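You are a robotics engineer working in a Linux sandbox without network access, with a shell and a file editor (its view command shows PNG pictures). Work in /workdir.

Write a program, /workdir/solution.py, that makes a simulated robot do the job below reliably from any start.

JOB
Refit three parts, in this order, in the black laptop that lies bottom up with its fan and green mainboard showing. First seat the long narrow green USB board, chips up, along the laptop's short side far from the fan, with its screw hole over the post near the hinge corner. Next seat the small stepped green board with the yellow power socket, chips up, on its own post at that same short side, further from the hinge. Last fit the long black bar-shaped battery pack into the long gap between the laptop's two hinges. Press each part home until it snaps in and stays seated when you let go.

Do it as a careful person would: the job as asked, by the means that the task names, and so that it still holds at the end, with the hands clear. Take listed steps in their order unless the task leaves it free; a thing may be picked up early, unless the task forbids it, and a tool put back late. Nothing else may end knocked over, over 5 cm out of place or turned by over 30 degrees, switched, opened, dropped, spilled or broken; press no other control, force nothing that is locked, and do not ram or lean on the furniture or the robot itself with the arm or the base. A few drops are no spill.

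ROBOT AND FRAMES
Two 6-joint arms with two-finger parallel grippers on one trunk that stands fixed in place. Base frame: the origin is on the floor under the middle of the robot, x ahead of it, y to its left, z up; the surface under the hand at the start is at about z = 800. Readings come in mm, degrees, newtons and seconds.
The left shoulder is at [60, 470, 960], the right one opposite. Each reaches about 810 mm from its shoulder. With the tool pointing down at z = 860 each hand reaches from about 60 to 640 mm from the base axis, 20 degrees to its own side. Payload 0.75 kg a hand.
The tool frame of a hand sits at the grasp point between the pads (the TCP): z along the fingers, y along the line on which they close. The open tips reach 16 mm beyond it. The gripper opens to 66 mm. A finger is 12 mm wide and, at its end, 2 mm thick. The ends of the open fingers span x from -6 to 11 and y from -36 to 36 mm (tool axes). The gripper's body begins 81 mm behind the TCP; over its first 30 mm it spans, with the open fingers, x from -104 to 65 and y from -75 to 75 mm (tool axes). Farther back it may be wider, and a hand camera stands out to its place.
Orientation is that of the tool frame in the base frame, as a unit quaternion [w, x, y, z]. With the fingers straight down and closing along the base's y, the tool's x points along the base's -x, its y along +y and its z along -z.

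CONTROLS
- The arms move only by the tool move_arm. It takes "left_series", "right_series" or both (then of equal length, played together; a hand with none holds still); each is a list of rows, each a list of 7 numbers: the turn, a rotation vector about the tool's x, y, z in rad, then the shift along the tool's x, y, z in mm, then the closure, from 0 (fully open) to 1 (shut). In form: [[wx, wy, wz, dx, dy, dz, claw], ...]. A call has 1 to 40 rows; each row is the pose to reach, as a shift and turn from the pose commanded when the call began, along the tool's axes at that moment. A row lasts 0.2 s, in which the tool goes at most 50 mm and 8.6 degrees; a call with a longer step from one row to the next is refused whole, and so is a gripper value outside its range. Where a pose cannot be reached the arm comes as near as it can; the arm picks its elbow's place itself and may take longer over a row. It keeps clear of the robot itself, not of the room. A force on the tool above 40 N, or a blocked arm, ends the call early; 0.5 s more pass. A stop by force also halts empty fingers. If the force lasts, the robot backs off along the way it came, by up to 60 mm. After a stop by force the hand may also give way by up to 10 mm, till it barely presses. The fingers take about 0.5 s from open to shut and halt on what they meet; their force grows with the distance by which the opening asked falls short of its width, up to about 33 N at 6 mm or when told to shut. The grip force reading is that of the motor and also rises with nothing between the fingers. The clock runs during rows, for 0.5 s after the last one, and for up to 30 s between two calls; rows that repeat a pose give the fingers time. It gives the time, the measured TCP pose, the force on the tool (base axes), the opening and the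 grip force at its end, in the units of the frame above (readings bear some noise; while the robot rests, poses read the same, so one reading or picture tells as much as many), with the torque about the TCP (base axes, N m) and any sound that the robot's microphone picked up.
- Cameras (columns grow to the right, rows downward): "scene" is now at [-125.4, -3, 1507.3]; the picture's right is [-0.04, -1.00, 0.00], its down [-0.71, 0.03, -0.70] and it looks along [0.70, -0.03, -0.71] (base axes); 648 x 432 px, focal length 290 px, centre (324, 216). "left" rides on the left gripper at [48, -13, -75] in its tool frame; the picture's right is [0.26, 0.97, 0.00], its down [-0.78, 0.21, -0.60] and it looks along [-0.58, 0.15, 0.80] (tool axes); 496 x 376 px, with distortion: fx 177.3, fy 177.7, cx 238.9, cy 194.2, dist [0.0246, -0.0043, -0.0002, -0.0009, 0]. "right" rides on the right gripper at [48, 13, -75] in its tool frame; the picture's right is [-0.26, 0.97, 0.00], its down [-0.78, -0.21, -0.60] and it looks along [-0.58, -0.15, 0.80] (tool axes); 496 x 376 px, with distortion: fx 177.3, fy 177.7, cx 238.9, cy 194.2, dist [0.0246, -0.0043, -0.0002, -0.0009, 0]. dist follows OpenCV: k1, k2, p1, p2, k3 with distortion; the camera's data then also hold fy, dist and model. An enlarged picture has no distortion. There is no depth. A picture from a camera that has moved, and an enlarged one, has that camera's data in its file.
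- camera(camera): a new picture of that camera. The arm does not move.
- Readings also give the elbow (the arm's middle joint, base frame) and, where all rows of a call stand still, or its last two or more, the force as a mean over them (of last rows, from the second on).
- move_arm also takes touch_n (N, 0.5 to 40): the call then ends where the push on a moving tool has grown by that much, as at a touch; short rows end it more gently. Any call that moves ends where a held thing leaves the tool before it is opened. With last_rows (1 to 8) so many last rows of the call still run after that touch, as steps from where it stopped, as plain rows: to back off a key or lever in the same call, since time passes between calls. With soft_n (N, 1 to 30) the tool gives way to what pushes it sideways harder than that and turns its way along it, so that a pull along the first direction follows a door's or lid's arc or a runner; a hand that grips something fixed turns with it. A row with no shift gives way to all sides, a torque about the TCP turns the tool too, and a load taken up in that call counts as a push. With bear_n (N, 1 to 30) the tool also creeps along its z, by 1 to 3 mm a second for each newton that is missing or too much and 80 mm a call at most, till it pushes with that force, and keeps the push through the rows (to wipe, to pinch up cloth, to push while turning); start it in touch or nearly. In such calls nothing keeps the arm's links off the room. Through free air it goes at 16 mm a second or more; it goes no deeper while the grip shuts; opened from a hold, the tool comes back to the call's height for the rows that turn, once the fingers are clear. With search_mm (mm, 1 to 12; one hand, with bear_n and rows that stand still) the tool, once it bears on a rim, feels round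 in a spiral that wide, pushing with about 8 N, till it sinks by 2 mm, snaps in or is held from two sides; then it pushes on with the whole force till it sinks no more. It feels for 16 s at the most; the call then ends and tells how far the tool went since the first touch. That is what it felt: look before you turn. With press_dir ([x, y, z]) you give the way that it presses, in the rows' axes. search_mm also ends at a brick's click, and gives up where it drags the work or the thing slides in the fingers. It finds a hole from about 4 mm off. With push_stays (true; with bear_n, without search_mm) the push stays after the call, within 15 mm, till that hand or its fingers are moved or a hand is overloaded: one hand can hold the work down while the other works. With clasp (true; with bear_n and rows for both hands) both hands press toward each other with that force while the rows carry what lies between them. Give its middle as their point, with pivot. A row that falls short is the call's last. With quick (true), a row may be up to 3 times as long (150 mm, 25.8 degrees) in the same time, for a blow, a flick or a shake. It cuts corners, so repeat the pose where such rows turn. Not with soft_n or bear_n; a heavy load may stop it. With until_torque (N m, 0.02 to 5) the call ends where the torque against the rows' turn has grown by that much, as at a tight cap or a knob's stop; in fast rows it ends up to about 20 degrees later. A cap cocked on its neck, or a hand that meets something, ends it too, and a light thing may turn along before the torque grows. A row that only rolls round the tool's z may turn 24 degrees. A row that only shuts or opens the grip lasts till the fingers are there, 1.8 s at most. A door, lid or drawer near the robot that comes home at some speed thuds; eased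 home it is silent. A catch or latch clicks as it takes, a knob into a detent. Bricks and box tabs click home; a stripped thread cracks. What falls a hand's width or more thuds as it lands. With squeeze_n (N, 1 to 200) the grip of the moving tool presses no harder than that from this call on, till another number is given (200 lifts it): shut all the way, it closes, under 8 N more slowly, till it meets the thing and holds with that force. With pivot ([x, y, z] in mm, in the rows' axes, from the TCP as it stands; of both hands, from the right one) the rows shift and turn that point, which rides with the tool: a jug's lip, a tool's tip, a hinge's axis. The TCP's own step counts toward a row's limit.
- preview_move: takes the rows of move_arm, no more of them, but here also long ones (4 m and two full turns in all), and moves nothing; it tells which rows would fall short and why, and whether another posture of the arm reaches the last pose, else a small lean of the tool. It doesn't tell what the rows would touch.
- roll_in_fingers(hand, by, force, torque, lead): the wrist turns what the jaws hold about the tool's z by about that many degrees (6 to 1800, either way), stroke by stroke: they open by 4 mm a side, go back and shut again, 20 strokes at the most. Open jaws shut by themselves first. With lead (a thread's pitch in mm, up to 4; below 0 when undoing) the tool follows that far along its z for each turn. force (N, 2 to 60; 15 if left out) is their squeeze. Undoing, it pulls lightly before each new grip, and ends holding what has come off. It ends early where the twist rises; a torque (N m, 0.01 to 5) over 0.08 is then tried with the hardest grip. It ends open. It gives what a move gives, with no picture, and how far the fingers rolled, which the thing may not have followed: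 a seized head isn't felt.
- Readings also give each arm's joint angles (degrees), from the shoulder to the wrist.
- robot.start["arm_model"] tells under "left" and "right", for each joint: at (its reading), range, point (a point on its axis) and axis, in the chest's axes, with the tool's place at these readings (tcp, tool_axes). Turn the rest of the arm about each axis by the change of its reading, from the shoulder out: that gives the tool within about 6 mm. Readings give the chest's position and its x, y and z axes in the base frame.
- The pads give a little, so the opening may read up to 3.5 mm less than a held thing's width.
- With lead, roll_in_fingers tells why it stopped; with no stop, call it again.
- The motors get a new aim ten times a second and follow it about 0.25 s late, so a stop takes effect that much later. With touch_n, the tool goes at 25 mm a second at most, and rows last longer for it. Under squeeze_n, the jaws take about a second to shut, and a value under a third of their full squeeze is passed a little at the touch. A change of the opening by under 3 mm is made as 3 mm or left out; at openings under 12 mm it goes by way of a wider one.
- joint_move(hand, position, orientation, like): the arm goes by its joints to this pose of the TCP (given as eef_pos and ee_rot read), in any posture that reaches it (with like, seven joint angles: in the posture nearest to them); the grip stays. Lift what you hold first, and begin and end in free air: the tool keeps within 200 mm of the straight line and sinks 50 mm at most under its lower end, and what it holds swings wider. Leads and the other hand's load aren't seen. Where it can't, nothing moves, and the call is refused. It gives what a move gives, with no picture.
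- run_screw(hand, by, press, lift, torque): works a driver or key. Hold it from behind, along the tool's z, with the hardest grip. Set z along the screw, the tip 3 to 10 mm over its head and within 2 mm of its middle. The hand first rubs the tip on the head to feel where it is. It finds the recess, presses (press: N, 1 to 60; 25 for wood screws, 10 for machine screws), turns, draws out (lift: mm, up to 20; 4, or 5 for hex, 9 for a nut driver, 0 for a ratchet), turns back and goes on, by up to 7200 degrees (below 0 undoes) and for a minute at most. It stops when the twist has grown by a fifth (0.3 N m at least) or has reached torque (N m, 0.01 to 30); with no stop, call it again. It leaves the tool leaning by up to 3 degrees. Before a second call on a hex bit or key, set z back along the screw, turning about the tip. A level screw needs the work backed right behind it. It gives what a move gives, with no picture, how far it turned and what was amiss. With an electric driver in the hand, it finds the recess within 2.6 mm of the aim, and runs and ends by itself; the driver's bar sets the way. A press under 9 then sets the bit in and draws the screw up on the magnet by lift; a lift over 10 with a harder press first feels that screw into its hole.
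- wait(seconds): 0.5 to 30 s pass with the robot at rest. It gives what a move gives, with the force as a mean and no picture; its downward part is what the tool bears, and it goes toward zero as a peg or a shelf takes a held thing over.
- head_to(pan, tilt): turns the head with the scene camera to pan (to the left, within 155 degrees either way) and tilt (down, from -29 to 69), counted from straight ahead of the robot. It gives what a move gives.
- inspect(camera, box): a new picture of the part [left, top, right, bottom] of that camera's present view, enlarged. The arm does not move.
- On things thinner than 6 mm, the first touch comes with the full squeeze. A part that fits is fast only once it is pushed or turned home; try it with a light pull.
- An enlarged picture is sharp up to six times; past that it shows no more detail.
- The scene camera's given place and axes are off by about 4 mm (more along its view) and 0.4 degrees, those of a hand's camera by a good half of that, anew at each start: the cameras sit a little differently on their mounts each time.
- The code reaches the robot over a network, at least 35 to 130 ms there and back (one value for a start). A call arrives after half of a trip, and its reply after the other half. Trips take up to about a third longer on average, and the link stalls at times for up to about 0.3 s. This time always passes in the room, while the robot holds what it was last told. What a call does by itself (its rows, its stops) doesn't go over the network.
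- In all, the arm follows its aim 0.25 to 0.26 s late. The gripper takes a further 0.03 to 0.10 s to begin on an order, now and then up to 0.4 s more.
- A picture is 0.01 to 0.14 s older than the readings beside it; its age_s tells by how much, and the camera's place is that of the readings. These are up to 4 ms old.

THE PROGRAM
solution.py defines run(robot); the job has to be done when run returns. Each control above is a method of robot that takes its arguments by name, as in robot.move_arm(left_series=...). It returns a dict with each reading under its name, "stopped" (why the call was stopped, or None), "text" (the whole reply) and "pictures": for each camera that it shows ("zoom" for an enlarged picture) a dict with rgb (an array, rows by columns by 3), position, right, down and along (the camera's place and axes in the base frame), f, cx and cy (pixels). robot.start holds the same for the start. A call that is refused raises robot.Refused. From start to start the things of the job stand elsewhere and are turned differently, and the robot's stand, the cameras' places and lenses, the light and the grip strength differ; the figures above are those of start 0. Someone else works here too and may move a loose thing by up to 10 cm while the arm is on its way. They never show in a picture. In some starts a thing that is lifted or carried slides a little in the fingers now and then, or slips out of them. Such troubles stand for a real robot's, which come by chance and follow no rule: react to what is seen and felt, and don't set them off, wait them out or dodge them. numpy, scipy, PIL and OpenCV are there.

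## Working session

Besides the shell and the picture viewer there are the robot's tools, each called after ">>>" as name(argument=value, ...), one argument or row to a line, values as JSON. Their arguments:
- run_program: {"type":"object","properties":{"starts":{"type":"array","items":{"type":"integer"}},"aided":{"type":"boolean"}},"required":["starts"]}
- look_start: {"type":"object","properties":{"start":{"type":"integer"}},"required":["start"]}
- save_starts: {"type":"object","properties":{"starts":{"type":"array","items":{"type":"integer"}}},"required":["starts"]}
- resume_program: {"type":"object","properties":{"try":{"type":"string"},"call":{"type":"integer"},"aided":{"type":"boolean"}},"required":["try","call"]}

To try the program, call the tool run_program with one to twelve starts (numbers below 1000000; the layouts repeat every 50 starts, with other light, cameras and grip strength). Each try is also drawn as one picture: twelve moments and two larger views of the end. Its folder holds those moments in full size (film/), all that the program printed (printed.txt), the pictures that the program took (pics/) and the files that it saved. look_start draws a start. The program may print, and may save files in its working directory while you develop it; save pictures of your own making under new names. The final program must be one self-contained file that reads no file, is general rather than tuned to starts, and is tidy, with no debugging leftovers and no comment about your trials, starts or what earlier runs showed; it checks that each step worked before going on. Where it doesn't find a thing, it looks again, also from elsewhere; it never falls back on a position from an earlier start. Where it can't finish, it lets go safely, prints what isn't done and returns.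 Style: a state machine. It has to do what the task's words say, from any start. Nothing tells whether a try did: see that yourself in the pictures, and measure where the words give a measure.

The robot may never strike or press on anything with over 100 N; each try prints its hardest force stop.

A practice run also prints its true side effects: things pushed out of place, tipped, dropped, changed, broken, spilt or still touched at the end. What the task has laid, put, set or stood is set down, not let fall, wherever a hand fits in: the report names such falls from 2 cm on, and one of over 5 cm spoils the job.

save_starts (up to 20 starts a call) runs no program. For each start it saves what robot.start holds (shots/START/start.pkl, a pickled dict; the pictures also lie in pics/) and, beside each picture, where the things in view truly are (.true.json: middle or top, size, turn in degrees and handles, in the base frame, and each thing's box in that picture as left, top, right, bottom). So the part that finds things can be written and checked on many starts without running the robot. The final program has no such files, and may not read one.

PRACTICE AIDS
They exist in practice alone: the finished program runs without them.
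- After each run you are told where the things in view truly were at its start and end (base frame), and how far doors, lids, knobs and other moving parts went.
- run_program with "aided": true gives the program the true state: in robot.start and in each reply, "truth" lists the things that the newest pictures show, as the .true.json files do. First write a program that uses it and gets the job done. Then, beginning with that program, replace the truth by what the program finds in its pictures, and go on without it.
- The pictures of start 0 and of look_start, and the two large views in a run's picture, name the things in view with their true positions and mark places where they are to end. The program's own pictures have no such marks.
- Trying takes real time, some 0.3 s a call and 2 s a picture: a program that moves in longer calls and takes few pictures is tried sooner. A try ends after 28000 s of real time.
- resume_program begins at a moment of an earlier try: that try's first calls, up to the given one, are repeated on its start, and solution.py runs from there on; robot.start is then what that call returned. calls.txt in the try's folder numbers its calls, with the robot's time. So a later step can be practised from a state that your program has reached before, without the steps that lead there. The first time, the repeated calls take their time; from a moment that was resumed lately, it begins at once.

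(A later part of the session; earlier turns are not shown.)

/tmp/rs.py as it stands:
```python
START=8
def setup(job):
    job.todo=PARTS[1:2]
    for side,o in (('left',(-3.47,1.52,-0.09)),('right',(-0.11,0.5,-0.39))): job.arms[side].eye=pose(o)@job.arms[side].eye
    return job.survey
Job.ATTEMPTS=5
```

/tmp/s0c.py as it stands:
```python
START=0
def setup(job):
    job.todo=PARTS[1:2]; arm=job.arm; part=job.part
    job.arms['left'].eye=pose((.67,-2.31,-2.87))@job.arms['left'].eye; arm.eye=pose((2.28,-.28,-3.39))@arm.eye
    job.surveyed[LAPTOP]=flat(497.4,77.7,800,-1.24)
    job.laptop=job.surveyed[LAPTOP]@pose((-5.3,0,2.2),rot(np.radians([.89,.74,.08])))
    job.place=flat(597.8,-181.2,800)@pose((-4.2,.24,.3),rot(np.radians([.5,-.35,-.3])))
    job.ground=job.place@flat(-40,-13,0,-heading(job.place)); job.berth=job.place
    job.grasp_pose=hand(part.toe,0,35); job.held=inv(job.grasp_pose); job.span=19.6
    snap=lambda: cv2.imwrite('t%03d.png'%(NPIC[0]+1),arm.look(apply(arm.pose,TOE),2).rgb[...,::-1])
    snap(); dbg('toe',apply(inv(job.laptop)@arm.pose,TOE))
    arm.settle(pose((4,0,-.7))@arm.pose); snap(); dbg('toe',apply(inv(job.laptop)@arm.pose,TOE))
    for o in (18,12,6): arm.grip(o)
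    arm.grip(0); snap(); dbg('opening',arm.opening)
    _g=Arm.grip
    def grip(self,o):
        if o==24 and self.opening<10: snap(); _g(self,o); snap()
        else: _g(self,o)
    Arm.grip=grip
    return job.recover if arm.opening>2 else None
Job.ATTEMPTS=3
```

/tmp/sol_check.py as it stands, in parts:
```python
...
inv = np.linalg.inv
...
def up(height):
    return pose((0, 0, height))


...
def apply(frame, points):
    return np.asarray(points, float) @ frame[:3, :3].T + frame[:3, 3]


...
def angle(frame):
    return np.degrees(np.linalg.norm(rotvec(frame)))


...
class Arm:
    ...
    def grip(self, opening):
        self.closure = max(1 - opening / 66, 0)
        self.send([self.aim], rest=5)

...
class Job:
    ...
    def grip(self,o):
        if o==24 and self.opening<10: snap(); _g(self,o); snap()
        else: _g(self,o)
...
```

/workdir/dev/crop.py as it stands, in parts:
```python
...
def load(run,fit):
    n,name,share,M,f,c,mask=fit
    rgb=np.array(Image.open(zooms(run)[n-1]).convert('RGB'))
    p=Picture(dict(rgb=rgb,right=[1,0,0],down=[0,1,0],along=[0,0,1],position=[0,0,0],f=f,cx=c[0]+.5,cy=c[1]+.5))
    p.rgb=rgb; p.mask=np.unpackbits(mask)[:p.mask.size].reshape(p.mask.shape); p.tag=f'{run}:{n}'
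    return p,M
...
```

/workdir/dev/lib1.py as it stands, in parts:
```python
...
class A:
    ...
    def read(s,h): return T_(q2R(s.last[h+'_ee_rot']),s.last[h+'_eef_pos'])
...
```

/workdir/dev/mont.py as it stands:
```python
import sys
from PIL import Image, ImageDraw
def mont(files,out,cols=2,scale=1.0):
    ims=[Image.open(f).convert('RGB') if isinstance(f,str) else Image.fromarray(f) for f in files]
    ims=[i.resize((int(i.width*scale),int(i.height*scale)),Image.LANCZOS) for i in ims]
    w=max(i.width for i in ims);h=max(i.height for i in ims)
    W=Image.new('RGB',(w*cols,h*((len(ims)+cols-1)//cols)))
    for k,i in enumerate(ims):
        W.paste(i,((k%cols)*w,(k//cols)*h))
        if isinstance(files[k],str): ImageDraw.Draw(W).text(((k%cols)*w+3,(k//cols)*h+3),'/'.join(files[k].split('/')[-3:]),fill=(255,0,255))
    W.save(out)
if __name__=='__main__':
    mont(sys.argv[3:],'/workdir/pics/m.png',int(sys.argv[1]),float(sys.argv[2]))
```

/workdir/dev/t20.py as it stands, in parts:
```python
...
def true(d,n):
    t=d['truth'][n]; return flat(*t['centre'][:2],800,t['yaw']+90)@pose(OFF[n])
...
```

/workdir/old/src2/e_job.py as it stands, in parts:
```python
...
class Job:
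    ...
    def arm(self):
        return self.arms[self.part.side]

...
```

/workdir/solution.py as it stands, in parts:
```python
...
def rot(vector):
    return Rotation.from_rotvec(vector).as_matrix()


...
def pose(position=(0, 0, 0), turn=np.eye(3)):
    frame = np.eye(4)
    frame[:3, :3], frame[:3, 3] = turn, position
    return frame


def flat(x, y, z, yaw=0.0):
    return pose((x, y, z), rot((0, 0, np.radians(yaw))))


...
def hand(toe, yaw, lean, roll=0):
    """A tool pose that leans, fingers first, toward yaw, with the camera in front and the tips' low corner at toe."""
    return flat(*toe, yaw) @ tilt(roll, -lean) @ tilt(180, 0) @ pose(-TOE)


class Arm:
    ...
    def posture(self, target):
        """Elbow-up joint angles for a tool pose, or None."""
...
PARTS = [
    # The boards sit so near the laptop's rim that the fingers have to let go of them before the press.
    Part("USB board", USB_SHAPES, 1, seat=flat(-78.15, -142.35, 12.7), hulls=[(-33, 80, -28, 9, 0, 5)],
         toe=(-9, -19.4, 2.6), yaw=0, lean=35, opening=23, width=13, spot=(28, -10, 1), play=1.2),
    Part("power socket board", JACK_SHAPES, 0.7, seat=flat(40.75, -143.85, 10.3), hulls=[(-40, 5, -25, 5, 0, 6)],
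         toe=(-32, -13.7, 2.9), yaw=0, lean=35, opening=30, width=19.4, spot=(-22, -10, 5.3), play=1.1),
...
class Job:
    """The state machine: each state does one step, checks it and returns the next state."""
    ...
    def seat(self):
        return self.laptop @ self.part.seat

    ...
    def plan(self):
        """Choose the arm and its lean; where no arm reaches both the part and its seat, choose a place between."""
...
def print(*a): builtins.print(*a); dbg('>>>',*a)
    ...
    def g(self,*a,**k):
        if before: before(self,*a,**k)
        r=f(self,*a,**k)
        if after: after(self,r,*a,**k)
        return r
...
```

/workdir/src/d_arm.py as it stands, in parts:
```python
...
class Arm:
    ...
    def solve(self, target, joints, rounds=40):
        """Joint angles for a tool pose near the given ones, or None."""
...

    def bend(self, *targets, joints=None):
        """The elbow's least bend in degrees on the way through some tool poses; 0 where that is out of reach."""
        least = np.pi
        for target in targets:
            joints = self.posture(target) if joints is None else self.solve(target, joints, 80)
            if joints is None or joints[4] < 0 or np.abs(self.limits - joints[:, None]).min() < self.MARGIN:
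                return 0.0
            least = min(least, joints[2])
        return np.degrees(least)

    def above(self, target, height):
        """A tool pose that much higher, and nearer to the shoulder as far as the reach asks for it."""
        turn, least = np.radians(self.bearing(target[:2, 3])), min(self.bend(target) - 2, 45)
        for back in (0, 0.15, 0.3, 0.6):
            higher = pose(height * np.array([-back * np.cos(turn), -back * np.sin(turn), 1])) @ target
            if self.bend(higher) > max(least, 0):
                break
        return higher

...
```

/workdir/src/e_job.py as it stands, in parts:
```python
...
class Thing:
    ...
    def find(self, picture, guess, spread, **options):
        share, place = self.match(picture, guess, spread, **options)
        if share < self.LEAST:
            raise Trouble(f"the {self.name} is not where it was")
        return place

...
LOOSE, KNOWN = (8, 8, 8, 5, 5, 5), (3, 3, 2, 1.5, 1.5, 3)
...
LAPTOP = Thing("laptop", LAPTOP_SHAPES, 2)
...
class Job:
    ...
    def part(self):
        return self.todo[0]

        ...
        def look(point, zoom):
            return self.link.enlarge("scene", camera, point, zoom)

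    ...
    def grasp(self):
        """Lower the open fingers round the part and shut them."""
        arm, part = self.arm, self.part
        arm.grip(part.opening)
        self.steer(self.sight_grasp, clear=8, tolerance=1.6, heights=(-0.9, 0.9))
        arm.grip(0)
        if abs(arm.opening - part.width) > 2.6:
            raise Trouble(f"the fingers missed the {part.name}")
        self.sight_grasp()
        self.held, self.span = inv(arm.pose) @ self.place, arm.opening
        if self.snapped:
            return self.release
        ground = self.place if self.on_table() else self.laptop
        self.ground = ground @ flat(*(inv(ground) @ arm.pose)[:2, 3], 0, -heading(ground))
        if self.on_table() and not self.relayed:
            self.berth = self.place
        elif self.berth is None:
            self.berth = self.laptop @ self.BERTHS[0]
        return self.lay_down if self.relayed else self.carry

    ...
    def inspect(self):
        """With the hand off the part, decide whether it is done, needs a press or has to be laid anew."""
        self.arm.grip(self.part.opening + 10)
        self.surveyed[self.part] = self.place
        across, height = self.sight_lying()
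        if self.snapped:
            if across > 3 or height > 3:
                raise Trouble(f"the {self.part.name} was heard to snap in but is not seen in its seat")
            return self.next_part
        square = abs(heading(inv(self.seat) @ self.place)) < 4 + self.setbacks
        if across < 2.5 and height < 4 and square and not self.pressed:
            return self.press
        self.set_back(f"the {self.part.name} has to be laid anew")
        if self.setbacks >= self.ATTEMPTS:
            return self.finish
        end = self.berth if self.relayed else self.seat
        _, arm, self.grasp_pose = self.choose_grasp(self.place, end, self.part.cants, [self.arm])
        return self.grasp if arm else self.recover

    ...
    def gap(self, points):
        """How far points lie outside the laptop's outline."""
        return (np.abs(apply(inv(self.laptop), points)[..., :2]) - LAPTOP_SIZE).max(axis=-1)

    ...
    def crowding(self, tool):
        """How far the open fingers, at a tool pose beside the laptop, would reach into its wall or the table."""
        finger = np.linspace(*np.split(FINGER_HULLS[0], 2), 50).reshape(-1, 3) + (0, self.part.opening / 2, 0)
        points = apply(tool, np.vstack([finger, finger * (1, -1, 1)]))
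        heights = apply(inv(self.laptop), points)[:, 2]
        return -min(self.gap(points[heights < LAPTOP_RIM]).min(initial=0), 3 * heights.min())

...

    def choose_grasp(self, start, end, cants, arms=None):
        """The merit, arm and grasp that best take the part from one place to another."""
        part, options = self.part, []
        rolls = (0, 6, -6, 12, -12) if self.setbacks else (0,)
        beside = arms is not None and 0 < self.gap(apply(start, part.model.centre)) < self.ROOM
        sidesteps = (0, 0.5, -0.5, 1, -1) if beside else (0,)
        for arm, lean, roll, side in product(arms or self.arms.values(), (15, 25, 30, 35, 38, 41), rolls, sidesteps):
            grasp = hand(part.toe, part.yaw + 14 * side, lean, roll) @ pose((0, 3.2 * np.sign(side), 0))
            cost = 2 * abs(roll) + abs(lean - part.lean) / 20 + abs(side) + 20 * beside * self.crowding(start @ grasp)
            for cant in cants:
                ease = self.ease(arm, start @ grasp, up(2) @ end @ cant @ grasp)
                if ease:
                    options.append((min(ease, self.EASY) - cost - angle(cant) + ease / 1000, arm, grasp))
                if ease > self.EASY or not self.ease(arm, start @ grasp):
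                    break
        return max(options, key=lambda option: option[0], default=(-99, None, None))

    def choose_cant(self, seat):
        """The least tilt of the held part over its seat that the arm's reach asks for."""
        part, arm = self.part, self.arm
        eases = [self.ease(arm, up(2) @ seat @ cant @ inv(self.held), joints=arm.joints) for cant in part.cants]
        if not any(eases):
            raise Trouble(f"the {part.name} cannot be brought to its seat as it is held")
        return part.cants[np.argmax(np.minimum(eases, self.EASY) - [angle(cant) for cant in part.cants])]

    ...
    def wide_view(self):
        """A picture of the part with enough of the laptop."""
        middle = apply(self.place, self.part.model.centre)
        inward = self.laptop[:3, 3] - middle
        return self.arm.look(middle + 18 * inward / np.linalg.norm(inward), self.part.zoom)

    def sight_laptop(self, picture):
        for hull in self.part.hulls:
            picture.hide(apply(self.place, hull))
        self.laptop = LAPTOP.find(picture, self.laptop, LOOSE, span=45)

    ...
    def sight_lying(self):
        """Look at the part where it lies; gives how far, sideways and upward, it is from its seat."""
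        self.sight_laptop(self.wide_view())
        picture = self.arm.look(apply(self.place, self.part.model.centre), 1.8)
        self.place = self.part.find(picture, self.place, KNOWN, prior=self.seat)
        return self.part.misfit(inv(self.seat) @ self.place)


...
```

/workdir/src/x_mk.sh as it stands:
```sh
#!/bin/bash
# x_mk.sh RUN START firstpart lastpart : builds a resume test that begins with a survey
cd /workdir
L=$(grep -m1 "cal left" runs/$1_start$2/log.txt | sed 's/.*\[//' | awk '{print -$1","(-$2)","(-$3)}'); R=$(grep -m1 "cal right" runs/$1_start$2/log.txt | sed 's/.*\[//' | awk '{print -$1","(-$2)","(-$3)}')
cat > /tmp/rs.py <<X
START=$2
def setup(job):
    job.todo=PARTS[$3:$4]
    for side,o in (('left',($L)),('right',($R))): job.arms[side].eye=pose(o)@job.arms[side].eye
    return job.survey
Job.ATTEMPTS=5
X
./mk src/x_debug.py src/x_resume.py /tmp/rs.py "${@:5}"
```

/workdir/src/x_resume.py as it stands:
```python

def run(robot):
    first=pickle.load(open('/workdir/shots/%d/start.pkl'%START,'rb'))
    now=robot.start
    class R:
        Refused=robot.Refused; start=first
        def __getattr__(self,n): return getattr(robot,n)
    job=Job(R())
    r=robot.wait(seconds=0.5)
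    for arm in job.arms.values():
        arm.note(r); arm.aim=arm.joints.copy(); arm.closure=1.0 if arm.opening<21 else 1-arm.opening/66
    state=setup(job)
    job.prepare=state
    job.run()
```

>>> resume_program(
  try="044_start0",
  call=92,
)

```text
start 0: the program ran to its end; ended at 123 s after 12 calls; force stops 0; side effects: jack board tipped; jack board is still touched; picture: runs/051_start0/film.png
truly, at the start (base frame, mm): opened laptop middle [495.0, 77.0, 814.0], turned -91.0 degrees; usb board middle [460.0, -199.0, 803.0], turned -90.0 degrees; laptop battery pack middle [333.0, 100.0, 809.0], turned -90.0 degrees; power jack board middle [578.0, -192.0, 803.0], turned -90.0 degrees; cooling fan middle [464.0, 189.0, 814.0], turned to -0.0 degrees (shut 0.0, open 360.0); laptop lid middle [504.0, 77.0, 803.0], turned to -0.0 degrees (shut 0.0, open 135.0); wireless card middle [662.0, -348.0, 801.0], turned -78.0 degrees; clock battery middle [550.0, 240.0, 819.0], turned -91.0 degrees
truly, at the end (base frame, mm): opened laptop middle [495.0, 78.0, 814.0], turned -91.0 degrees; power jack board middle [549.0, -98.0, 814.0], turned 144.0 degrees; grey aerial lead middle [499.0, -24.0, 811.0]; grey aerial plug middle [510.0, 28.0, 811.0], turned -60.0 degrees; usb board middle [460.0, -199.0, 803.0], turned -90.0 degrees; black aerial plug middle [502.0, 31.0, 811.0], turned -67.0 degrees; laptop lid middle [504.0, 78.0, 803.0], turned to -0.0 degrees (shut 0.0, open 135.0); wireless card middle [662.0, -348.0, 801.0], turned -78.0 degrees; laptop battery pack middle [333.0, 100.0, 809.0], turned -90.0 degrees; clock battery middle [550.0, 241.0, 819.0], turned -91.0 degrees; cooling fan middle [464.0, 190.0, 814.0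], turned to -0.0 degrees (shut 0.0, open 360.0); nylon spudger middle [607.0, 619.0, 802.0], turned -89.0 degrees; dust brush middle [635.0, 625.0, 808.0], turned -86.0 degrees; red tester screwdriver middle [800.0, -438.0, 811.0], turned -123.0 degrees
truly, parts that move: cooling fan turns from 0 (shut) to 360 (open) degrees: -0 at the start, -0 to -0 on the way, -0 at the end; laptop lid turns from 0 (shut) to 135 (open) degrees: -0 at the start, -0 to -0 on the way, -0 at the end; right top drawer slides from 0 (shut) to 340 (open) mm: 0 at the start, 0 to 0 on the way, 0 at the end
Not done: power socket board
```

```bash
cd /workdir; ./lg 051 0 | sed 's/ F \[[^]]*\]//' | grep -v -E "^(cant| search lap|spot lap| search jack [0-9]* 0...>0.[234])" | cut -c1-110 | head -30; python3 dev/mont.py 3 0.8 runs/051_start0/t*.png
```

```text
toe [40.49 -174.6 17.31]
toe [44.57 -174.86 17.3]
opening 0.0
>>> Not done: jack
```

View /workdir/pics/m.png

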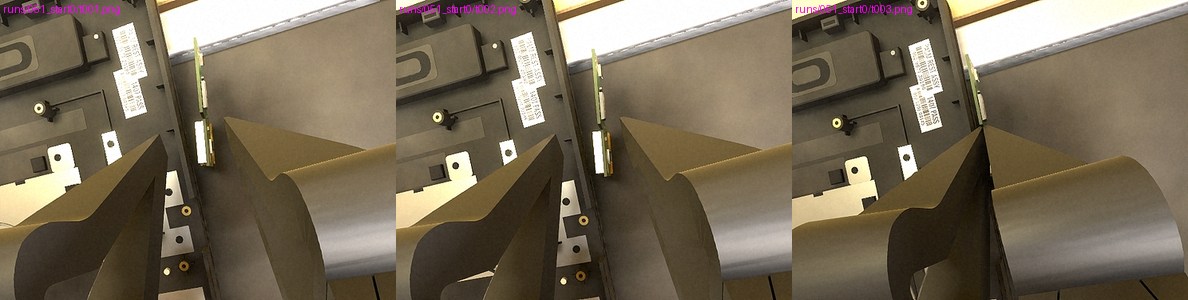

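```bash
cd /workdir; sed -i 's/    return job.recover if arm.opening>2 else None/    return job.topple/' /tmp/s0c.py; ./mk src/x_debug.py src/x_resume.py /tmp/s0c.py
```

```text
(no output)
```

>>> resume_program(
  try="044_start0",
  call=92,
)

```text
start 0: the program ran to its end; ended at 225 s after 88 calls; force stops 0; side effects: none; picture: runs/052_start0/film.png
truly, at the start (base frame, mm): opened laptop middle [495.0, 77.0, 814.0], turned -91.0 degrees; usb board middle [460.0, -199.0, 803.0], turned -90.0 degrees; laptop battery pack middle [333.0, 100.0, 809.0], turned -90.0 degrees; power jack board middle [578.0, -192.0, 803.0], turned -90.0 degrees; cooling fan middle [464.0, 189.0, 814.0], turned to -0.0 degrees (shut 0.0, open 360.0); laptop lid middle [504.0, 77.0, 803.0], turned to -0.0 degrees (shut 0.0, open 135.0); wireless card middle [662.0, -348.0, 801.0], turned -78.0 degrees; clock battery middle [550.0, 240.0, 819.0], turned -91.0 degrees
truly, at the end (base frame, mm): opened laptop middle [495.0, 78.0, 814.0], turned -91.0 degrees; usb board middle [460.0, -199.0, 803.0], turned -90.0 degrees; clock battery middle [550.0, 241.0, 819.0], turned -91.0 degrees; cooling fan middle [464.0, 190.0, 814.0], turned to -0.0 degrees (shut 0.0, open 360.0); wireless card middle [662.0, -348.0, 801.0], turned -78.0 degrees; power jack board middle [516.0, -76.0, 814.0], turned -93.0 degrees; nylon spudger middle [607.0, 619.0, 802.0], turned -89.0 degrees; laptop battery pack middle [333.0, 100.0, 809.0], turned -90.0 degrees; laptop lid middle [504.0, 78.0, 803.0], turned to -0.0 degrees (shut 0.0, open 135.0); dust brush middle [635.0, 625.0, 808.0], turned -86.0 degrees; grey aerial lead middle [499.0, -23.0, 811.0];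 black aerial lead middle [493.0, -21.0, 811.0]; grey aerial plug middle [510.0, 29.0, 811.0], turned -60.0 degrees; red tester screwdriver middle [800.0, -438.0, 811.0], turned -123.0 degrees
truly, parts that move: cooling fan turns from 0 (shut) to 360 (open) degrees: -0 at the start, -0 to -0 on the way, -0 at the end; laptop lid turns from 0 (shut) to 135 (open) degrees: -0 at the start, -0 to -0 on the way, -0 at the end; right top drawer slides from 0 (shut) to 340 (open) mm: 0 at the start, 0 to 0 on the way, 0 at the end
All three parts are seated.
```

```bash
cd /workdir; ./lg 052 0 | sed 's/ F \[[^]]*\]//' | grep -v -E "^(cant| search lap|spot lap| search jack [0-9]* 0...>0.[234])" | cut -c1-110 | head -30; python3 dev/mont.py 3 0.8 $(ls runs/052_start0/t*.png | tail -3)
```

```text
toe [40.79 -174.49 17.22]
toe [44.58 -174.49 16.96]
opening 0.0
== topple 125.6 jack
 mv [535.3 -97.3 843.9] [537.1 -96.8 842.2]
 mv [561.5 -194.5 845.9] [563.4 -195.1 842.6]
 mv [561.5 -194.5 823.9] [561.5 -193.9 824.9]
== recover 143.8 jack
== survey 154.2 jack
spot jack 9 [597.67 -177.59 800 0 0 -4.66] 0.86
== plan 155.3 jack
plan right lean 35 False [86, 77]
== approach 155.3 jack
 search jack 10 0.40>0.85 4 off [-4.6 -0.08 -0.37 -0.12 0.19 -0.13] 0.1s
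grasp_pose [-0 -35 -0] bend 87
== grasp 168.8 jack
11 g 0.86 [2.1 -0.4 54.6] [0.4 -0 -0.4] 29.9
12 g 0.84 [-0.6 1 16.6] [0.3 0.1 0.1] 29.9
13 g 0.83 [-0.5 -0.2 7.5] [-0.3 0.1 -0.2] 29.9
14 g 0.84 [-1.2 -0.7 2.3] [-0.6 -0.2 -0.4] 29.9
15 g 0.83 [-0.8 0.1 -0.5] [-0.1 -0.4 0.1] 29.9
16 g 0.84 [-0.6 -0.1 -1.4] [-0 0.1 0.4] 19.3
== carry 179.7 jack
== land 184.2 jack
17 s 0.80 0.94*4 [5.7 -4 21.9] [-1.5 -0.2 -0.5] toe [-32.5 -13.7 1.2] 19.3
18 s 0.72*10 0.95 [-0.1 0.2 8.8] [-0.5 -0.1 0.3] toe [-32.6 -13.8 1.2] 19.3
19 s 0.69*10 0.95 [0.9 0.3 6.6] [1.1 -0.2 -0.1] toe [-32.5 -13.8 1] 19.3
 search jack 20 0.60>0.60 50 off [0.1 -0.11 -0.15 0.09 -0 -0.26] 0.6s
20 s 0.60*50 0.95 [0.3 0.2 3.6] [0.9 -0.1 -0.1] toe [-32.5 -13.8 1.2] 19.3
== release 188.6 jack
```

View /workdir/pics/m.png

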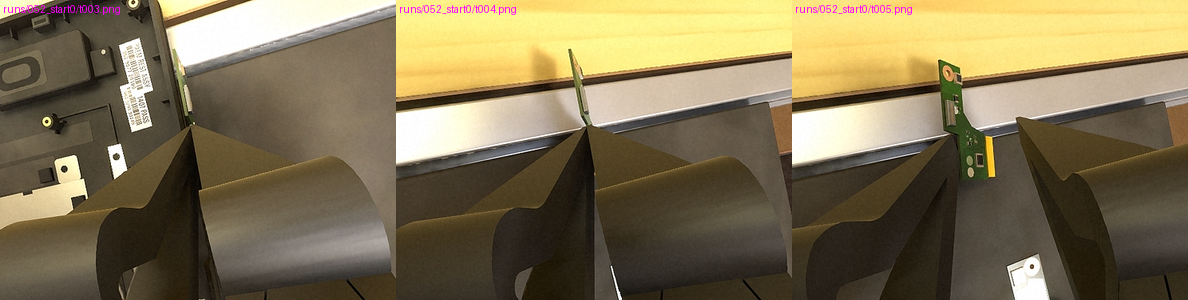

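```bash
cd /workdir; ./lg 029 10 | grep -E "^(==|>>>|DROP)" | grep -A12 "== land.*bat" | head -20 | cut -c1-80; sed -n 152,168p runs/029_start10/calls.txt | tr '\n' ';'
```

```text
152 195.6 s inspect;153 197.6 s move_arm;154 197.6 s inspect;155 199.6 s move_arm;156 202.0 s move_arm;157 202.0 s inspect;158 203.7 s move_arm;159 206.5 s move_arm;160 208.5 s move_arm;161 210.6 s move_arm;162 212.3 s move_arm;163 213.9 s move_arm;164 219.7 s move_arm;165 220.8 s head_to;166 220.9 s camera;167 221.0 s inspect;168 222.6 s inspect;
```

```bash
cd /workdir; src/x_mk.sh 029 10 2 3; cat /tmp/rs.py | sed -n 4p
```

```text
    for side,o in (('left',(-2.63,-2.29,-1.18)),('right',(2.18,1.57,-3.14))): job.arms[side].eye=pose(o)@job.arms[side].eye
```

>>> resume_program(
  try="029_start10",
  call=164,
)

```text
start 10: the program ran to its end; ended at 288 s after 39 calls; force stops 0; side effects: battery pack tipped; picture: runs/053_start10/film.png
truly, at the start (base frame, mm): opened laptop middle [520.0, 130.0, 814.0], turned -75.0 degrees; laptop battery pack middle [333.0, 200.0, 809.0], turned -90.0 degrees; cooling fan middle [459.0, 229.0, 814.0], turned to -0.0 degrees (shut 0.0, open 360.0); clock battery middle [528.0, 302.0, 819.0], turned -75.0 degrees; laptop lid middle [528.0, 132.0, 803.0], turned to -0.0 degrees (shut 0.0, open 135.0); usb board middle [460.0, -99.0, 803.0], turned -90.0 degrees; power jack board middle [579.0, -92.0, 803.0], turned -90.0 degrees
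truly, at the end (base frame, mm): opened laptop middle [520.0, 130.0, 814.0], turned -75.0 degrees; clock battery middle [528.0, 302.0, 819.0], turned -75.0 degrees; cooling fan middle [459.0, 229.0, 814.0], turned to -0.0 degrees (shut 0.0, open 360.0); usb board middle [460.0, -99.0, 803.0], turned -90.0 degrees; wireless card middle [662.0, -248.0, 801.0], turned -78.0 degrees; laptop lid middle [528.0, 132.0, 803.0], turned to -0.0 degrees (shut 0.0, open 135.0); laptop battery pack middle [391.0, 86.0, 818.0], turned -79.0 degrees; power jack board middle [583.0, -12.0, 814.0], turned -71.0 degrees; red tester screwdriver middle [801.0, -338.0, 811.0], turned -123.0 degrees; nylon spudger middle [607.0, 720.0, 802.0], turned -89.0 degrees
truly, parts that move: cooling fan turns from 0 (shut) to 360 (open) degrees: -0 at the start, -0 to -0 on the way, -0 at the end; laptop lid turns from 0 (shut) to 135 (open) degrees: -0 at the start, -0 to -0 on the way, -0 at the end; right top drawer slides from 0 (shut) to 340 (open) mm: 0 at the start, 0 to 0 on the way, 0 at the end
the battery pack lies on its side
roll_back: the battery pack is not where it was
the battery pack lies on its side
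roll_back: the battery pack is not where it was
the battery pack lies on its side
Not done: battery pack
```

```bash
cd /workdir; ./lg 053 10 | grep -v -E "^(cant| search lap|spot lap)" | cut -c1-130 | head -70
```

```text
== survey 0 bat
 search bat 4 0.59>0.59 50 off [1.28 -0.4 -4.7 2.76 7.83 3.15] 0.5s
spot bat 4 [385.15 90.26 810 6.71 -89.82 6.71] 0.68*10
== plan 221.8 bat
== roll_back 221.8 bat
>>> the bat lies on its side
 search bat 5 0.02>0.52 50 off [38.49 -6.57 -0.54 1.2 -3.87 -3.11] 0.6s
>>> roll_back: the bat is not where it was
== recover 232.8 bat
 mv [304.7 96.1 940.1] [304.3 95.4 945.3] F [1.16 0.55 -8.71]
== survey 240.9 bat
 search bat 9 0.62>0.62 50 off [2.44 -0.67 -6.42 -1.89 7.89 -0.85] 0.5s
 search bat 9 0.65>0.72 10 off [-0.25 0.18 -1.69 1.02 3.36 -0.29] 0.1s
spot bat 9 [386.29 92.63 810 8.81 -89.69 8.81] 0.72*10
== plan 242.1 bat
== roll_back 242.1 bat
>>> the bat lies on its side
 search bat 10 0.02>0.45 50 off [27.94 -16.56 -2.52 0.32 -2.23 -8.37] 0.7s
>>> roll_back: the bat is not where it was
== recover 252.2 bat
 mv [309.2 95.2 934.8] [308 94.3 938.8] F [0.68 0.1 -8.23]
== survey 260.4 bat
 search bat 14 0.54>0.61 50 off [0.84 0.43 -5.74 0.51 10.91 1.58] 0.4s
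 search bat 14 0.67>0.70 12 off [-2.54 0.47 -2.88 1.35 4.15 -0.25] 0.1s
spot bat 14 [385.44 88.54 810 9.07 -89.67 9.07] 0.70*12
== plan 261.7 bat
== roll_back 261.7 bat
>>> the bat lies on its side
 search bat 15 0.07>0.65 50 off [41.71 41.61 -1.94 -6.76 -7.32 15.65] 0.6s
 mv [344.2 145.6 864] [344 145.2 865.7] F [0.35 -1.98 2.68]
 mv [391 150.4 864] [392.1 148.2 864.8] F [-12.13 6.84 -0.22]
== recover 278.3 bat
 mv [392.1 148.2 924.8] [390.8 148.3 923.4] F [0.37 0.61 -8.43]
== finish 285.2 bat
>>> Not done: bat
```

```bash
cd /workdir; python3 dev/mont.py 2 0.9 runs/053_start10/v0{04,05,10,15}.jpg
```

```text
(no output)
```

View /workdir/pics/m.png

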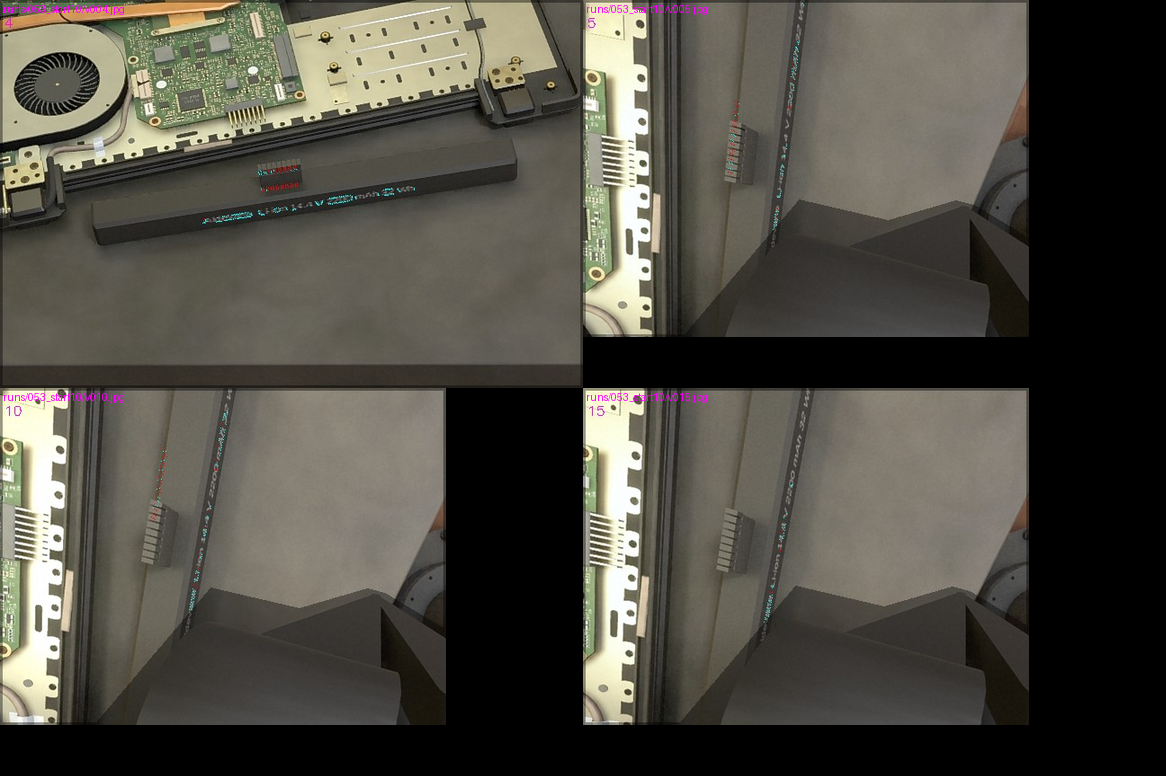

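```bash
cd /workdir; python3 - <<'E'
p='src/e_job.py'; s=open(p).read()
def rep(a,b,n=1):
    global s
    assert s.count(a)==n,(a,s.count(a)); s=s.replace(a,b)
rep('''        arm.grip(0)
        picture = arm.look(apply(self.place, part.model.centre), 2.2)
        self.place = part.find(picture, self.place, LOOSE, span=45, turn=15)
''','''        self.sight_laptop(self.wide_view())
        self.place = self.laptop @ inv(self.surveyed[LAPTOP]) @ self.place
        arm.grip(0)
''')
open(p,'w').write(s)
E
src/x_mk.sh 029 10 2 3
```

```text
(no output)
```

>>> resume_program(
  try="029_start10",
  call=164,
)

```text
start 10: the program ran to its end; ended at 372 s after 87 calls; force stops 0; side effects: none; picture: runs/054_start10/film.png
truly, at the start (base frame, mm): opened laptop middle [520.0, 130.0, 814.0], turned -75.0 degrees; laptop battery pack middle [333.0, 200.0, 809.0], turned -90.0 degrees; cooling fan middle [459.0, 229.0, 814.0], turned to -0.0 degrees (shut 0.0, open 360.0); clock battery middle [528.0, 302.0, 819.0], turned -75.0 degrees; laptop lid middle [528.0, 132.0, 803.0], turned to -0.0 degrees (shut 0.0, open 135.0); usb board middle [460.0, -99.0, 803.0], turned -90.0 degrees; power jack board middle [579.0, -92.0, 803.0], turned -90.0 degrees
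truly, at the end (base frame, mm): opened laptop middle [520.0, 130.0, 814.0], turned -75.0 degrees; clock battery middle [528.0, 302.0, 819.0], turned -75.0 degrees; clock battery lead middle [547.0, 278.0, 818.0]; cooling fan middle [459.0, 229.0, 814.0], turned to -0.0 degrees (shut 0.0, open 360.0); usb board middle [460.0, -99.0, 803.0], turned -90.0 degrees; wireless card middle [662.0, -248.0, 801.0], turned -78.0 degrees; laptop lid middle [528.0, 132.0, 803.0], turned to -0.0 degrees (shut 0.0, open 135.0); laptop battery pack middle [413.0, 88.0, 817.0], turned -80.0 degrees; black aerial plug middle [540.0, 87.0, 811.0], turned -51.0 degrees; grey aerial plug middle [548.0, 86.0, 811.0], turned -44.0 degrees; power jack board middle [583.0, -12.0, 814.0], turned -71.0 degrees; red tester screwdriver middle [801.0, -338.0, 811.0], turned -123.0 degrees; nylon spudger middle [607.0, 720.0, 802.0], turned -89.0 degrees
truly, parts that move: cooling fan turns from 0 (shut) to 360 (open) degrees: -0 at the start, -0 to -0 on the way, -0 at the end; laptop lid turns from 0 (shut) to 135 (open) degrees: -0 at the start, -0 to -0 on the way, -0 at the end
the battery pack lies on its side
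the battery pack has to be laid anew
grasp: the way is out of reach
the battery pack has to be laid anew
grasp: the way is out of reach
Not done: battery pack
```

```bash
cd /workdir; ./lg 054 10 | grep -v -E "^(cant)" | cut -c1-130 | head -70
```

```text
== survey 0 bat
spot laptop 2 [503.27 133.76 800 0 0 15.03] 0.92
 search bat 4 0.59>0.62 50 off [2.55 -0.95 -8.18 1.24 12.26 2.1] 0.7s
 search bat 4 0.68>0.71 12 off [-3.97 -1.04 -3.62 0.9 6.99 -0.01] 0.2s
spot bat 4 [385.8 90.57 810 8.71 -89.69 8.71] 0.71*12
== plan 221.8 bat
== roll_back 221.8 bat
>>> the bat lies on its side
 search laptop 5 0.18>0.94 4 off [16.5 -10.73 1.08 1.14 -1.18 -1.93] 0.3s
 mv [370.9 95.7 826.4] [373.2 94.5 828.1] F [-9.34 7.79 3.45]
 mv [417.3 103.2 826.4] [416.9 103 826.1] F [-11.95 7.73 1.7]
== recover 245.3 bat
== survey 256.4 bat
spot laptop 7 [503.28 131.72 800 0 0 15.03] 0.91
 search bat 9 0.44>0.71 48 off [5.84 -3.64 8.79 -9.3 -32.48 -3.85] 1.2s
spot bat 9 [392.32 84.85 811.91 -6.38 -33.19 6.05] 0.71*48
== plan 257.6 bat
plan left lean 28 False [114, 95]
== approach 257.6 bat
 search bat 10 0.03>0.78 12 off [10.15 2.17 -14.82 7.04 6.84 -0.09] 0.3s
== inspect 286.6 bat
 search laptop 11 0.19>0.88 4 off [16.5 -8.13 0.11 1.38 -1.12 -1.92] 0.3s
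 search bat 12 0.60>0.87 4 off [0.23 0.91 -2.3 3.09 -2.23 -0.86] 0.1s
12 s 0.87*4 0.88*4 [-12.6 -12.9 -2.9] [-1.1 -27.1 -5.1] toe [15 -2.1 74.2] F [0.44 -1 1.14] 45.5
>>> the bat has to be laid anew
grasp_pose [-30 -30 -86] bend 116
== grasp 288.7 bat
13 g 0.87 [15.7 3.7 65.6] [-6 -3.1 -4] F [0.58 0.81 0.5] 35.7
 !! 293.1 move_arm ["left hand out of reach, approached as far as the arm can: row 5 (row 5: the arm can't take that pose from thi
 !! 293.9 move_arm ["left hand out of reach, approached as far as the arm can: row 1 (row 1: the arm can't take that pose from thi
 search bat 14 0.00>0.61 50 off [-1.53 -4.6 -1.05 -2.85 -8.57 4.04] 0.6s
14 g 0.61*50 [-29.1 0.4 26.6] [-20.3 -0.3 -2.9] F [-0.6 0.38 3.7] 35.7
>>> grasp: the way is out of reach
== recover 300.3 bat
== survey 310.2 bat
spot laptop 16 [503.27 133.78 800 0 0 15.02] 0.92
 search bat 18 0.44>0.67 50 off [-4.2 -3.84 18.12 -11.71 -26.27 -5.64] 0.7s
 search bat 18 0.47>0.57 50 off [11.54 -0.55 8.46 -1.96 5.61 1.88] 0.9s
 search bat 19 0.26>0.33 50 off [-1 -9.19 13.85 0.41 -4.16 2.07] 0.7s
 search bat 19 0.33>0.33 50 off [-4.91 -5.41 0.47 -1.7 3.26 -0] 0.7s
 search bat 20 0.26>0.38 50 off [25.58 1.77 -15.18 3.43 -23.55 4.6] 1.0s
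 search bat 20 0.15>0.35 50 off [6.82 1.89 -0.75 -1.44 1.85 -2.36] 0.7s
spot bat 20 None 0.35*50
 search bat 22 0.26>0.60 50 off [-0.32 -0.79 -7.28 3.32 28.52 5.26] 0.7s
 search bat 22 0.24>0.67 50 off [5.74 -11.08 -4.51 7.71 -32.91 -14.76] 0.9s
 search bat 23 0.26>0.48 50 off [-1.24 4.93 -6.83 6 -26.13 -9.32] 0.9s
 search bat 23 0.07>0.27 50 off [-0.5 -5.47 2.56 -2.85 9.97 -4.64] 0.6s
 search bat 24 0.37>0.46 50 off [-0.68 7.71 -6.62 5.16 -26.58 -8.36] 1.3s
 search bat 24 0.12>0.31 50 off [2.17 -6.3 7.66 2.13 8.18 1.17] 0.7s
spot bat 24 None 0.31*50
 search bat 26 0.33>0.33 50 off [0.81 0.37 -0.5 0.3 -1.5 -0.3] 0.7s
 search bat 26 0.19>0.34 50 off [4.36 3.06 -0.58 -7.7 -5.57 -2] 0.8s
 search bat 27 0.28>0.28 50 off [0.86 0.61 -0.34 -0.2 0.74 1.16] 0.8s
 search bat 27 0.25>0.47 50 off [14.33 7.35 6.24 -2.01 -16.5 6.73] 0.7s
 search bat 28 0.29>0.29 50 off [0.8 0.59 -0.45 0.01 0.97 1.3] 0.6s
 search bat 28 0.27>0.48 50 off [14.98 6.64 6.71 -2.92 -16.14 8.66] 0.7s
spot bat 28 None 0.48*50
== seek 311.4 bat
spot bat 30 [400.03 92.93 812 0 0 7.56] 0.77*10
== plan 337.0 bat
plan left lean 25 False [97, 101]
== approach 337.0 bat
 search bat 31 0.46>0.69 40 off [6.58 -2.81 -6.35 5.39 -14.39 -0.39] 0.8s
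== inspect 346.0 bat
 search laptop 32 0.11>0.95 4 off [17.01 -8.37 -0.18 1.22 -1.1 -1.82] 0.3s
 search bat 33 0.47>0.88 4 off [-0.09 -1.82 -4.59 -3.25 -4.8 1.09] 0.1s
33 s 0.88*4 0.95*4 [-13.7 -12.8 -3.9] [-0.2 -18.3 -5.3] toe [6.8 -1 73.5] F [2.27 -0.76 3.88] 45.5
>>> the bat has to be laid anew
grasp_pose [-20 -20 -88] bend 105
== grasp 348.7 bat
```

```bash
cd /workdir; grep "!!" runs/054_start10/log.txt | cut -c1-420; ./lg 054 10 "== grasp 348" | cut -c1-130; grep -E " 2(5[0-9]|8[6-9]|9[0-9])\.[0-9] s" runs/054_start10/calls.txt | tr '\n' ';'
```

```text
   !! 293.1 move_arm ["left hand out of reach, approached as far as the arm can: row 5 (row 5: the arm can't take that pose from this posture; short by 7.0 mm and 1.0 degrees)"] None None
   !! 293.9 move_arm ["left hand out of reach, approached as far as the arm can: row 1 (row 1: the arm can't take that pose from this posture; short by 32.0 mm and 7.0 degrees)"] None None
== grasp 348.7 bat
34 g 0.89 [6.8 3.9 65.1] [-19.7 1.2 -7.2] F [-1.23 1.71 3.11] 35.7
 search bat 35 0.53>0.88 4 off [3.16 -1.72 1.4 -0.43 -10.59 0.32] 0.1s
35 g 0.88*4 [6.4 1.2 13.1] [-9.8 -0.2 -4.2] F [-3.4 3.47 -2.64] 35.7
>>> grasp: the way is out of reach
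== recover 359.6 bat
== finish 369.1 bat
>>> Not done: bat
184 251.1 s move_arm;185 256.4 s move_arm;186 257.6 s head_to;187 257.7 s camera;188 257.7 s inspect;194 286.6 s move_arm;195 286.6 s inspect;196 288.7 s move_arm;197 288.8 s inspect;198 289.1 s inspect;199 291.4 s move_arm;200 291.5 s inspect;201 293.1 s move_arm;202 293.9 s move_arm;203 295.2 s move_arm;204 297.0 s move_arm;205 298.8 s move_arm;
```

```bash
cd /workdir; grep -h "^cant" runs/03[06]*/log.txt | sed 's/.*now \[//; s/\]//' | awk '{print int($5)}' | sort -n | uniq -c | head -8 | tr '\n' ';'; echo; ./mk; cat > /tmp/t2.py <<'E'
import sys,pickle,json; sys.path.insert(0,'/workdir')
from solution import *
np.set_printoptions(suppress=True,precision=0,linewidth=150)
class R:
    start=pickle.load(open('/workdir/shots/10/start.pkl','rb'))
j=Job(R()); part=PARTS[2]
lap=flat(503.3,131.7,800,15)@pose((16.5,-8.1,0),rot(np.radians([1.4,-1.1,-1.9])))
for t in (-27,-18,0):
  pl=lap@part.seat@pose((-12.6,-12.9,-3),rot(np.radians([-1,t,-5])))
  for a in j.arms.values():
    for lean in (15,25,35):
      print(t,a.side,lean,[None if q is None else np.degrees(q)[2:] for roll in (0,12,-12) for q in [a.posture(pl@hand(part.toe,-90,lean,roll))]])
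E
python3 /tmp/t2.py | sed 's/array//g; s/\.//g; s/  */ /g'
```

```text
      3 28;      3 29;      1 30;      3 32;      2 33;      3 34;      5 35;      4 37;
-27 left 15 [None, ([ 105, -69, 32, -151]), ([ 95, -11, 35, 155])]
-27 left 25 [([ 109, -47, 14, -173]), ([ 113, -95, 21, -127]), ([103, 2, 21, 141])]
-27 left 35 [None, ([ 119, -143, 19, -83]), ([110, 48, 12, 93])]
-27 right 15 [None, None, None]
-27 right 25 [None, None, None]
-27 right 35 [None, None, None]
-18 left 15 [([ 97, -17, 32, 160]), ([ 103, -47, 29, -172]), ([ 90, 3, 42, 143])]
-18 left 25 [([105, -6, 18, 148]), ([ 110, -63, 14, -157]), ([ 99, 18, 30, 127])]
-18 left 35 [([111, 54, 8, 86]), ([ 116, -151, 8, -72]), ([106, 48, 22, 97])]
-18 right 15 [None, None, None]
-18 right 25 [None, None, None]
-18 right 35 [None, None, None]
0 left 15 [([ 87, 11, 47, 136]), ([ 94, -5, 36, 149]), ([ 78, 21, 60, 131])]
0 left 25 [([ 95, 25, 36, 122]), ([102, 11, 23, 133]), ([ 87, 32, 50, 119])]
0 left 35 [([102, 49, 29, 97]), ([109, 53, 15, 89]), ([ 95, 49, 43, 103])]
0 right 15 [None, None, None]
0 right 25 [None, None, None]
0 right 35 [None, None, None]
```

```bash
cd /workdir; cat > /tmp/t3.py <<'E'
import sys,pickle,json,glob,time; sys.path.insert(0,'/workdir')
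from solution import *
np.set_printoptions(suppress=True,precision=0,linewidth=150)
class R:
    start=pickle.load(open('/workdir/shots/0/start.pkl','rb'))
for s in range(20):
    t={o['name']:o for o in json.load(open(glob.glob('/workdir/shots/%d/pics/*scene*.true.json'%s)[0]))}
    j=Job(R()); j.change_to=lambda arm: setattr(j,'arm',arm)
    def at(n,c):
        o=t[n]; return flat(*o['centre'][:2],800,o['yaw']+90)@pose((-c[0],-c[1],0))
    j.surveyed[LAPTOP]=at('opened laptop',(0,0)); row=[]; t0=time.time()
    for p,n,c in zip(PARTS,('usb board','power jack board','laptop battery pack'),((23,-9),(-17.5,-10),(8,0))):
        if n not in t: row.append('?'); continue
        j.todo=[p]; j.surveyed[p]=at(n,c)
        try:
            j.plan(); g=j.grasp_pose; q=[np.degrees(x[2:]) for f in (j.place,j.berth if j.relayed else j.seat) for x in [j.arm.posture(f@g)] if x is not None]
            row.append('%s%d%s %s'%(j.arm.side[0],round(np.degrees(np.arccos(-g[2,2]))),'R'*j.relayed,' '.join('%d/%d/%d'%(x[0],x[2],x[3]) for x in q)))
        except Trouble as e: row.append('none')
    print(s,' | '.join(row))
E
python3 /tmp/t3.py > /tmp/a.txt; python3 - <<'E'
p='/workdir/src/d_arm.py'; s=open(p).read()
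i=s.index("    def bend("); j=s.index("    def above(")
s=s[:i]+'''    def bend(self, *targets, joints=None):
        """The elbow's least bend in degrees through some tool poses; less if the wrist is cramped, 0 out of reach."""
        least = np.pi
        for target in targets:
            joints = self.posture(target) if joints is None else self.solve(target, joints, 80)
            if joints is None or np.abs(self.limits - joints[:, None]).min() < self.MARGIN:
                return 0.0
            least = min(least, joints[2], 2.5 * joints[4], 4 * np.abs(self.limits[5] - joints[5]).min())
        return np.degrees(max(least, 0))

'''+s[j:]
open(p,'w').write(s)
E
./mk; python3 /tmp/t3.py > /tmp/b.txt; cat /tmp/a.txt; diff /tmp/a.txt /tmp/b.txt | grep '>'
```

```text
Traceback (most recent call last):
  File "/tmp/t3.py", line 7, in <module>
    t={o['name']:o for o in json.load(open(glob.glob('/workdir/shots/%d/pics/*scene*.true.json'%s)[0]))}
       ~^^^^^^^^
TypeError: string indices must be integers, not 'str'
Traceback (most recent call last):
  File "/tmp/t3.py", line 7, in <module>
    t={o['name']:o for o in json.load(open(glob.glob('/workdir/shots/%d/pics/*scene*.true.json'%s)[0]))}
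       ~^^^^^^^^
TypeError: string indices must be integers, not 'str'
```

```bash
cd /workdir; sed -i "s/\[0\]))}$/[0]))['things']}/" /tmp/t3.py; python3 /tmp/t3.py > /tmp/b.txt; cat src/{a_head,b_shapes,c_vision}.py old/src5/d_arm.py src/e_job.py > solution.py; python3 /tmp/t3.py > /tmp/a.txt; ./mk; cat /tmp/a.txt; diff /tmp/a.txt /tmp/b.txt | grep '>'
```

```text
0 r35 118/27/-78 95/43/-86 | r35 89/30/-111 77/44/-102 | l25 110/31/110 94/40/112
1 r35 105/39/-78 92/43/-88 | r35 79/40/-103 73/45/-105 | l25 134/26/91 105/34/113
2 r35 109/32/-82 75/52/-92 | r35 79/36/-112 53/55/-108 | l25 118/30/100 97/43/100
3 r38 100/38/-80 48/63/-97 | r35R 67/43/-113 74/53/-88 | l25 125/31/90 104/44/90
4 r35 100/32/-92 75/34/-125 | r41 70/34/-110 43/41/-136 | l25 109/36/100 69/48/127
5 r35 116/34/-73 93/54/-73 | r35 90/34/-101 84/51/-85 | l25 126/25/102 100/42/100
6 r35 98/38/-86 83/36/-109 | r35 67/43/-113 52/46/-129 | l25 125/31/90 97/35/122
7 r35 109/32/-82 86/47/-88 | r35 79/36/-112 67/49/-104 | l25 118/30/100 94/42/105
8 r35 109/26/-90 83/33/-116 | r35 75/33/-123 50/45/-135 | l25 101/37/109 75/45/126
9 r35 100/32/-92 70/56/-91 | r35 65/40/-122 49/59/-106 | l25 109/36/100 81/54/96
10 r35 98/38/-86 82/34/-115 | r35 66/43/-113 48/46/-135 | l25 125/31/90 97/34/127
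11 r35 109/26/-90 80/26/-148 | r41 80/28/-108 48/33/-155 | l25 101/37/109 50/53/146
12 r35 100/32/-92 74/40/-114 | r41 70/34/-110 45/44/-125 | l25 109/36/100 81/45/118
13 r35 109/32/-82 71/52/-95 | r38 81/34/-105 50/55/-107 | l25 118/30/100 104/40/100
14 r35 100/32/-92 76/29/-142 | r41 70/34/-110 42/37/-151 | l25 109/36/100 67/45/141
15 r35 109/32/-82 89/46/-87 | r35 79/36/-112 71/47/-103 | l25 118/30/100 100/39/108
16 r35 90/38/-95 65/52/-102 | r41 57/42/-113 38/55/-113 | l25 116/36/91 99/42/101
17 r35 116/34/-73 81/55/-82 | r35 90/34/-101 68/54/-95 | l25 126/25/102 101/42/97
18 r35 90/38/-95 59/59/-95 | r41 57/42/-113 38/61/-104 | l25 116/36/91 95/47/93
19 r35 105/39/-78 87/38/-101 | r35 79/40/-103 61/44/-120 | l25 134/26/91 106/31/121
```

```bash
cd /workdir; python3 - <<'E'
p='src/e_job.py'; s=open(p).read()
i=s.index("    def choose_grasp("); j=s.index("    def choose_cant(")
s=s[:i]+'''    def choose_grasp(self, start, end, cants, hovering=False):
        """The merit, arm and grasp that best take the part from one place to another; hovering: with the hand there."""
        part, options = self.part, []
        arms, joints = ([self.arm], self.arm.joints) if hovering else (self.arms.values(), None)
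        beside = hovering and 0 < self.gap(apply(start, part.model.centre)) < self.ROOM
        rolls = (0, 6, -6, 12, -12) if self.setbacks else (0,)
        sidesteps = (0, 0.5, -0.5, 1, -1) if beside else (0,)
        for arm, lean, roll, side in product(arms, (15, 25, 30, 35, 38, 41), rolls, sidesteps):
            grasp = hand(part.toe, part.yaw + 14 * side, lean, roll) @ pose((0, 3.2 * np.sign(side), 0))
            cost = 2 * abs(roll) + abs(lean - part.lean) / 20 + abs(side) + 20 * beside * self.crowding(start @ grasp)
            for cant in cants if self.ease(arm, start @ grasp, joints=joints) else ():
                ease = self.ease(arm, start @ grasp, up(2) @ end @ cant @ grasp, joints=joints)
                if ease:
                    options.append((min(ease, self.EASY) - cost - angle(cant) + ease / 1000, arm, grasp))
                if ease > self.EASY:
                    break
        return max(options, key=lambda option: option[0], default=(-99, None, None))

'''+s[j:]
s=s.replace("self.part.cants, [self.arm])","self.part.cants, hovering=True)")
open(p,'w').write(s)
E
awk 'length>120{print FILENAME": "FNR}' src/[a-e]_*.py; src/x_mk.sh 029 10 2 3
```

```text
(no output)
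```

>>> resume_program(
  try="054_start10",
  call=185,
)

```text
start 10: the program ran to its end; ended at 407 s after 122 calls; force stops 0; side effects: none; picture: runs/055_start10/film.png
truly, at the start (base frame, mm): opened laptop middle [520.0, 130.0, 814.0], turned -75.0 degrees; laptop battery pack middle [333.0, 200.0, 809.0], turned -90.0 degrees; cooling fan middle [459.0, 229.0, 814.0], turned to -0.0 degrees (shut 0.0, open 360.0); clock battery middle [528.0, 302.0, 819.0], turned -75.0 degrees; laptop lid middle [528.0, 132.0, 803.0], turned to -0.0 degrees (shut 0.0, open 135.0); usb board middle [460.0, -99.0, 803.0], turned -90.0 degrees; power jack board middle [579.0, -92.0, 803.0], turned -90.0 degrees
truly, at the end (base frame, mm): opened laptop middle [520.0, 130.0, 814.0], turned -75.0 degrees; clock battery middle [528.0, 302.0, 819.0], turned -75.0 degrees; clock battery lead middle [547.0, 278.0, 818.0]; cooling fan middle [459.0, 230.0, 814.0], turned to -0.0 degrees (shut 0.0, open 360.0); usb board middle [460.0, -99.0, 803.0], turned -90.0 degrees; wireless card middle [662.0, -248.0, 801.0], turned -78.0 degrees; laptop battery pack middle [423.0, 104.0, 816.0], turned -75.0 degrees; power jack board middle [582.0, -12.0, 814.0], turned -71.0 degrees; red tester screwdriver middle [801.0, -338.0, 811.0], turned -123.0 degrees; black aerial lead middle [545.0, 35.0, 811.0]; grey aerial lead middle [551.0, 34.0, 811.0]
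truly, parts that move: cooling fan turns from 0 (shut) to 360 (open) degrees: -0 at the start, -0 to -0 on the way, -0 at the end; laptop lid turns from 0 (shut) to 135 (open) degrees: -0 at the start, -0 to -0 on the way, -0 at the end
plan: the battery pack is out of reach
the battery pack has to be laid anew
All three parts are seated.
```

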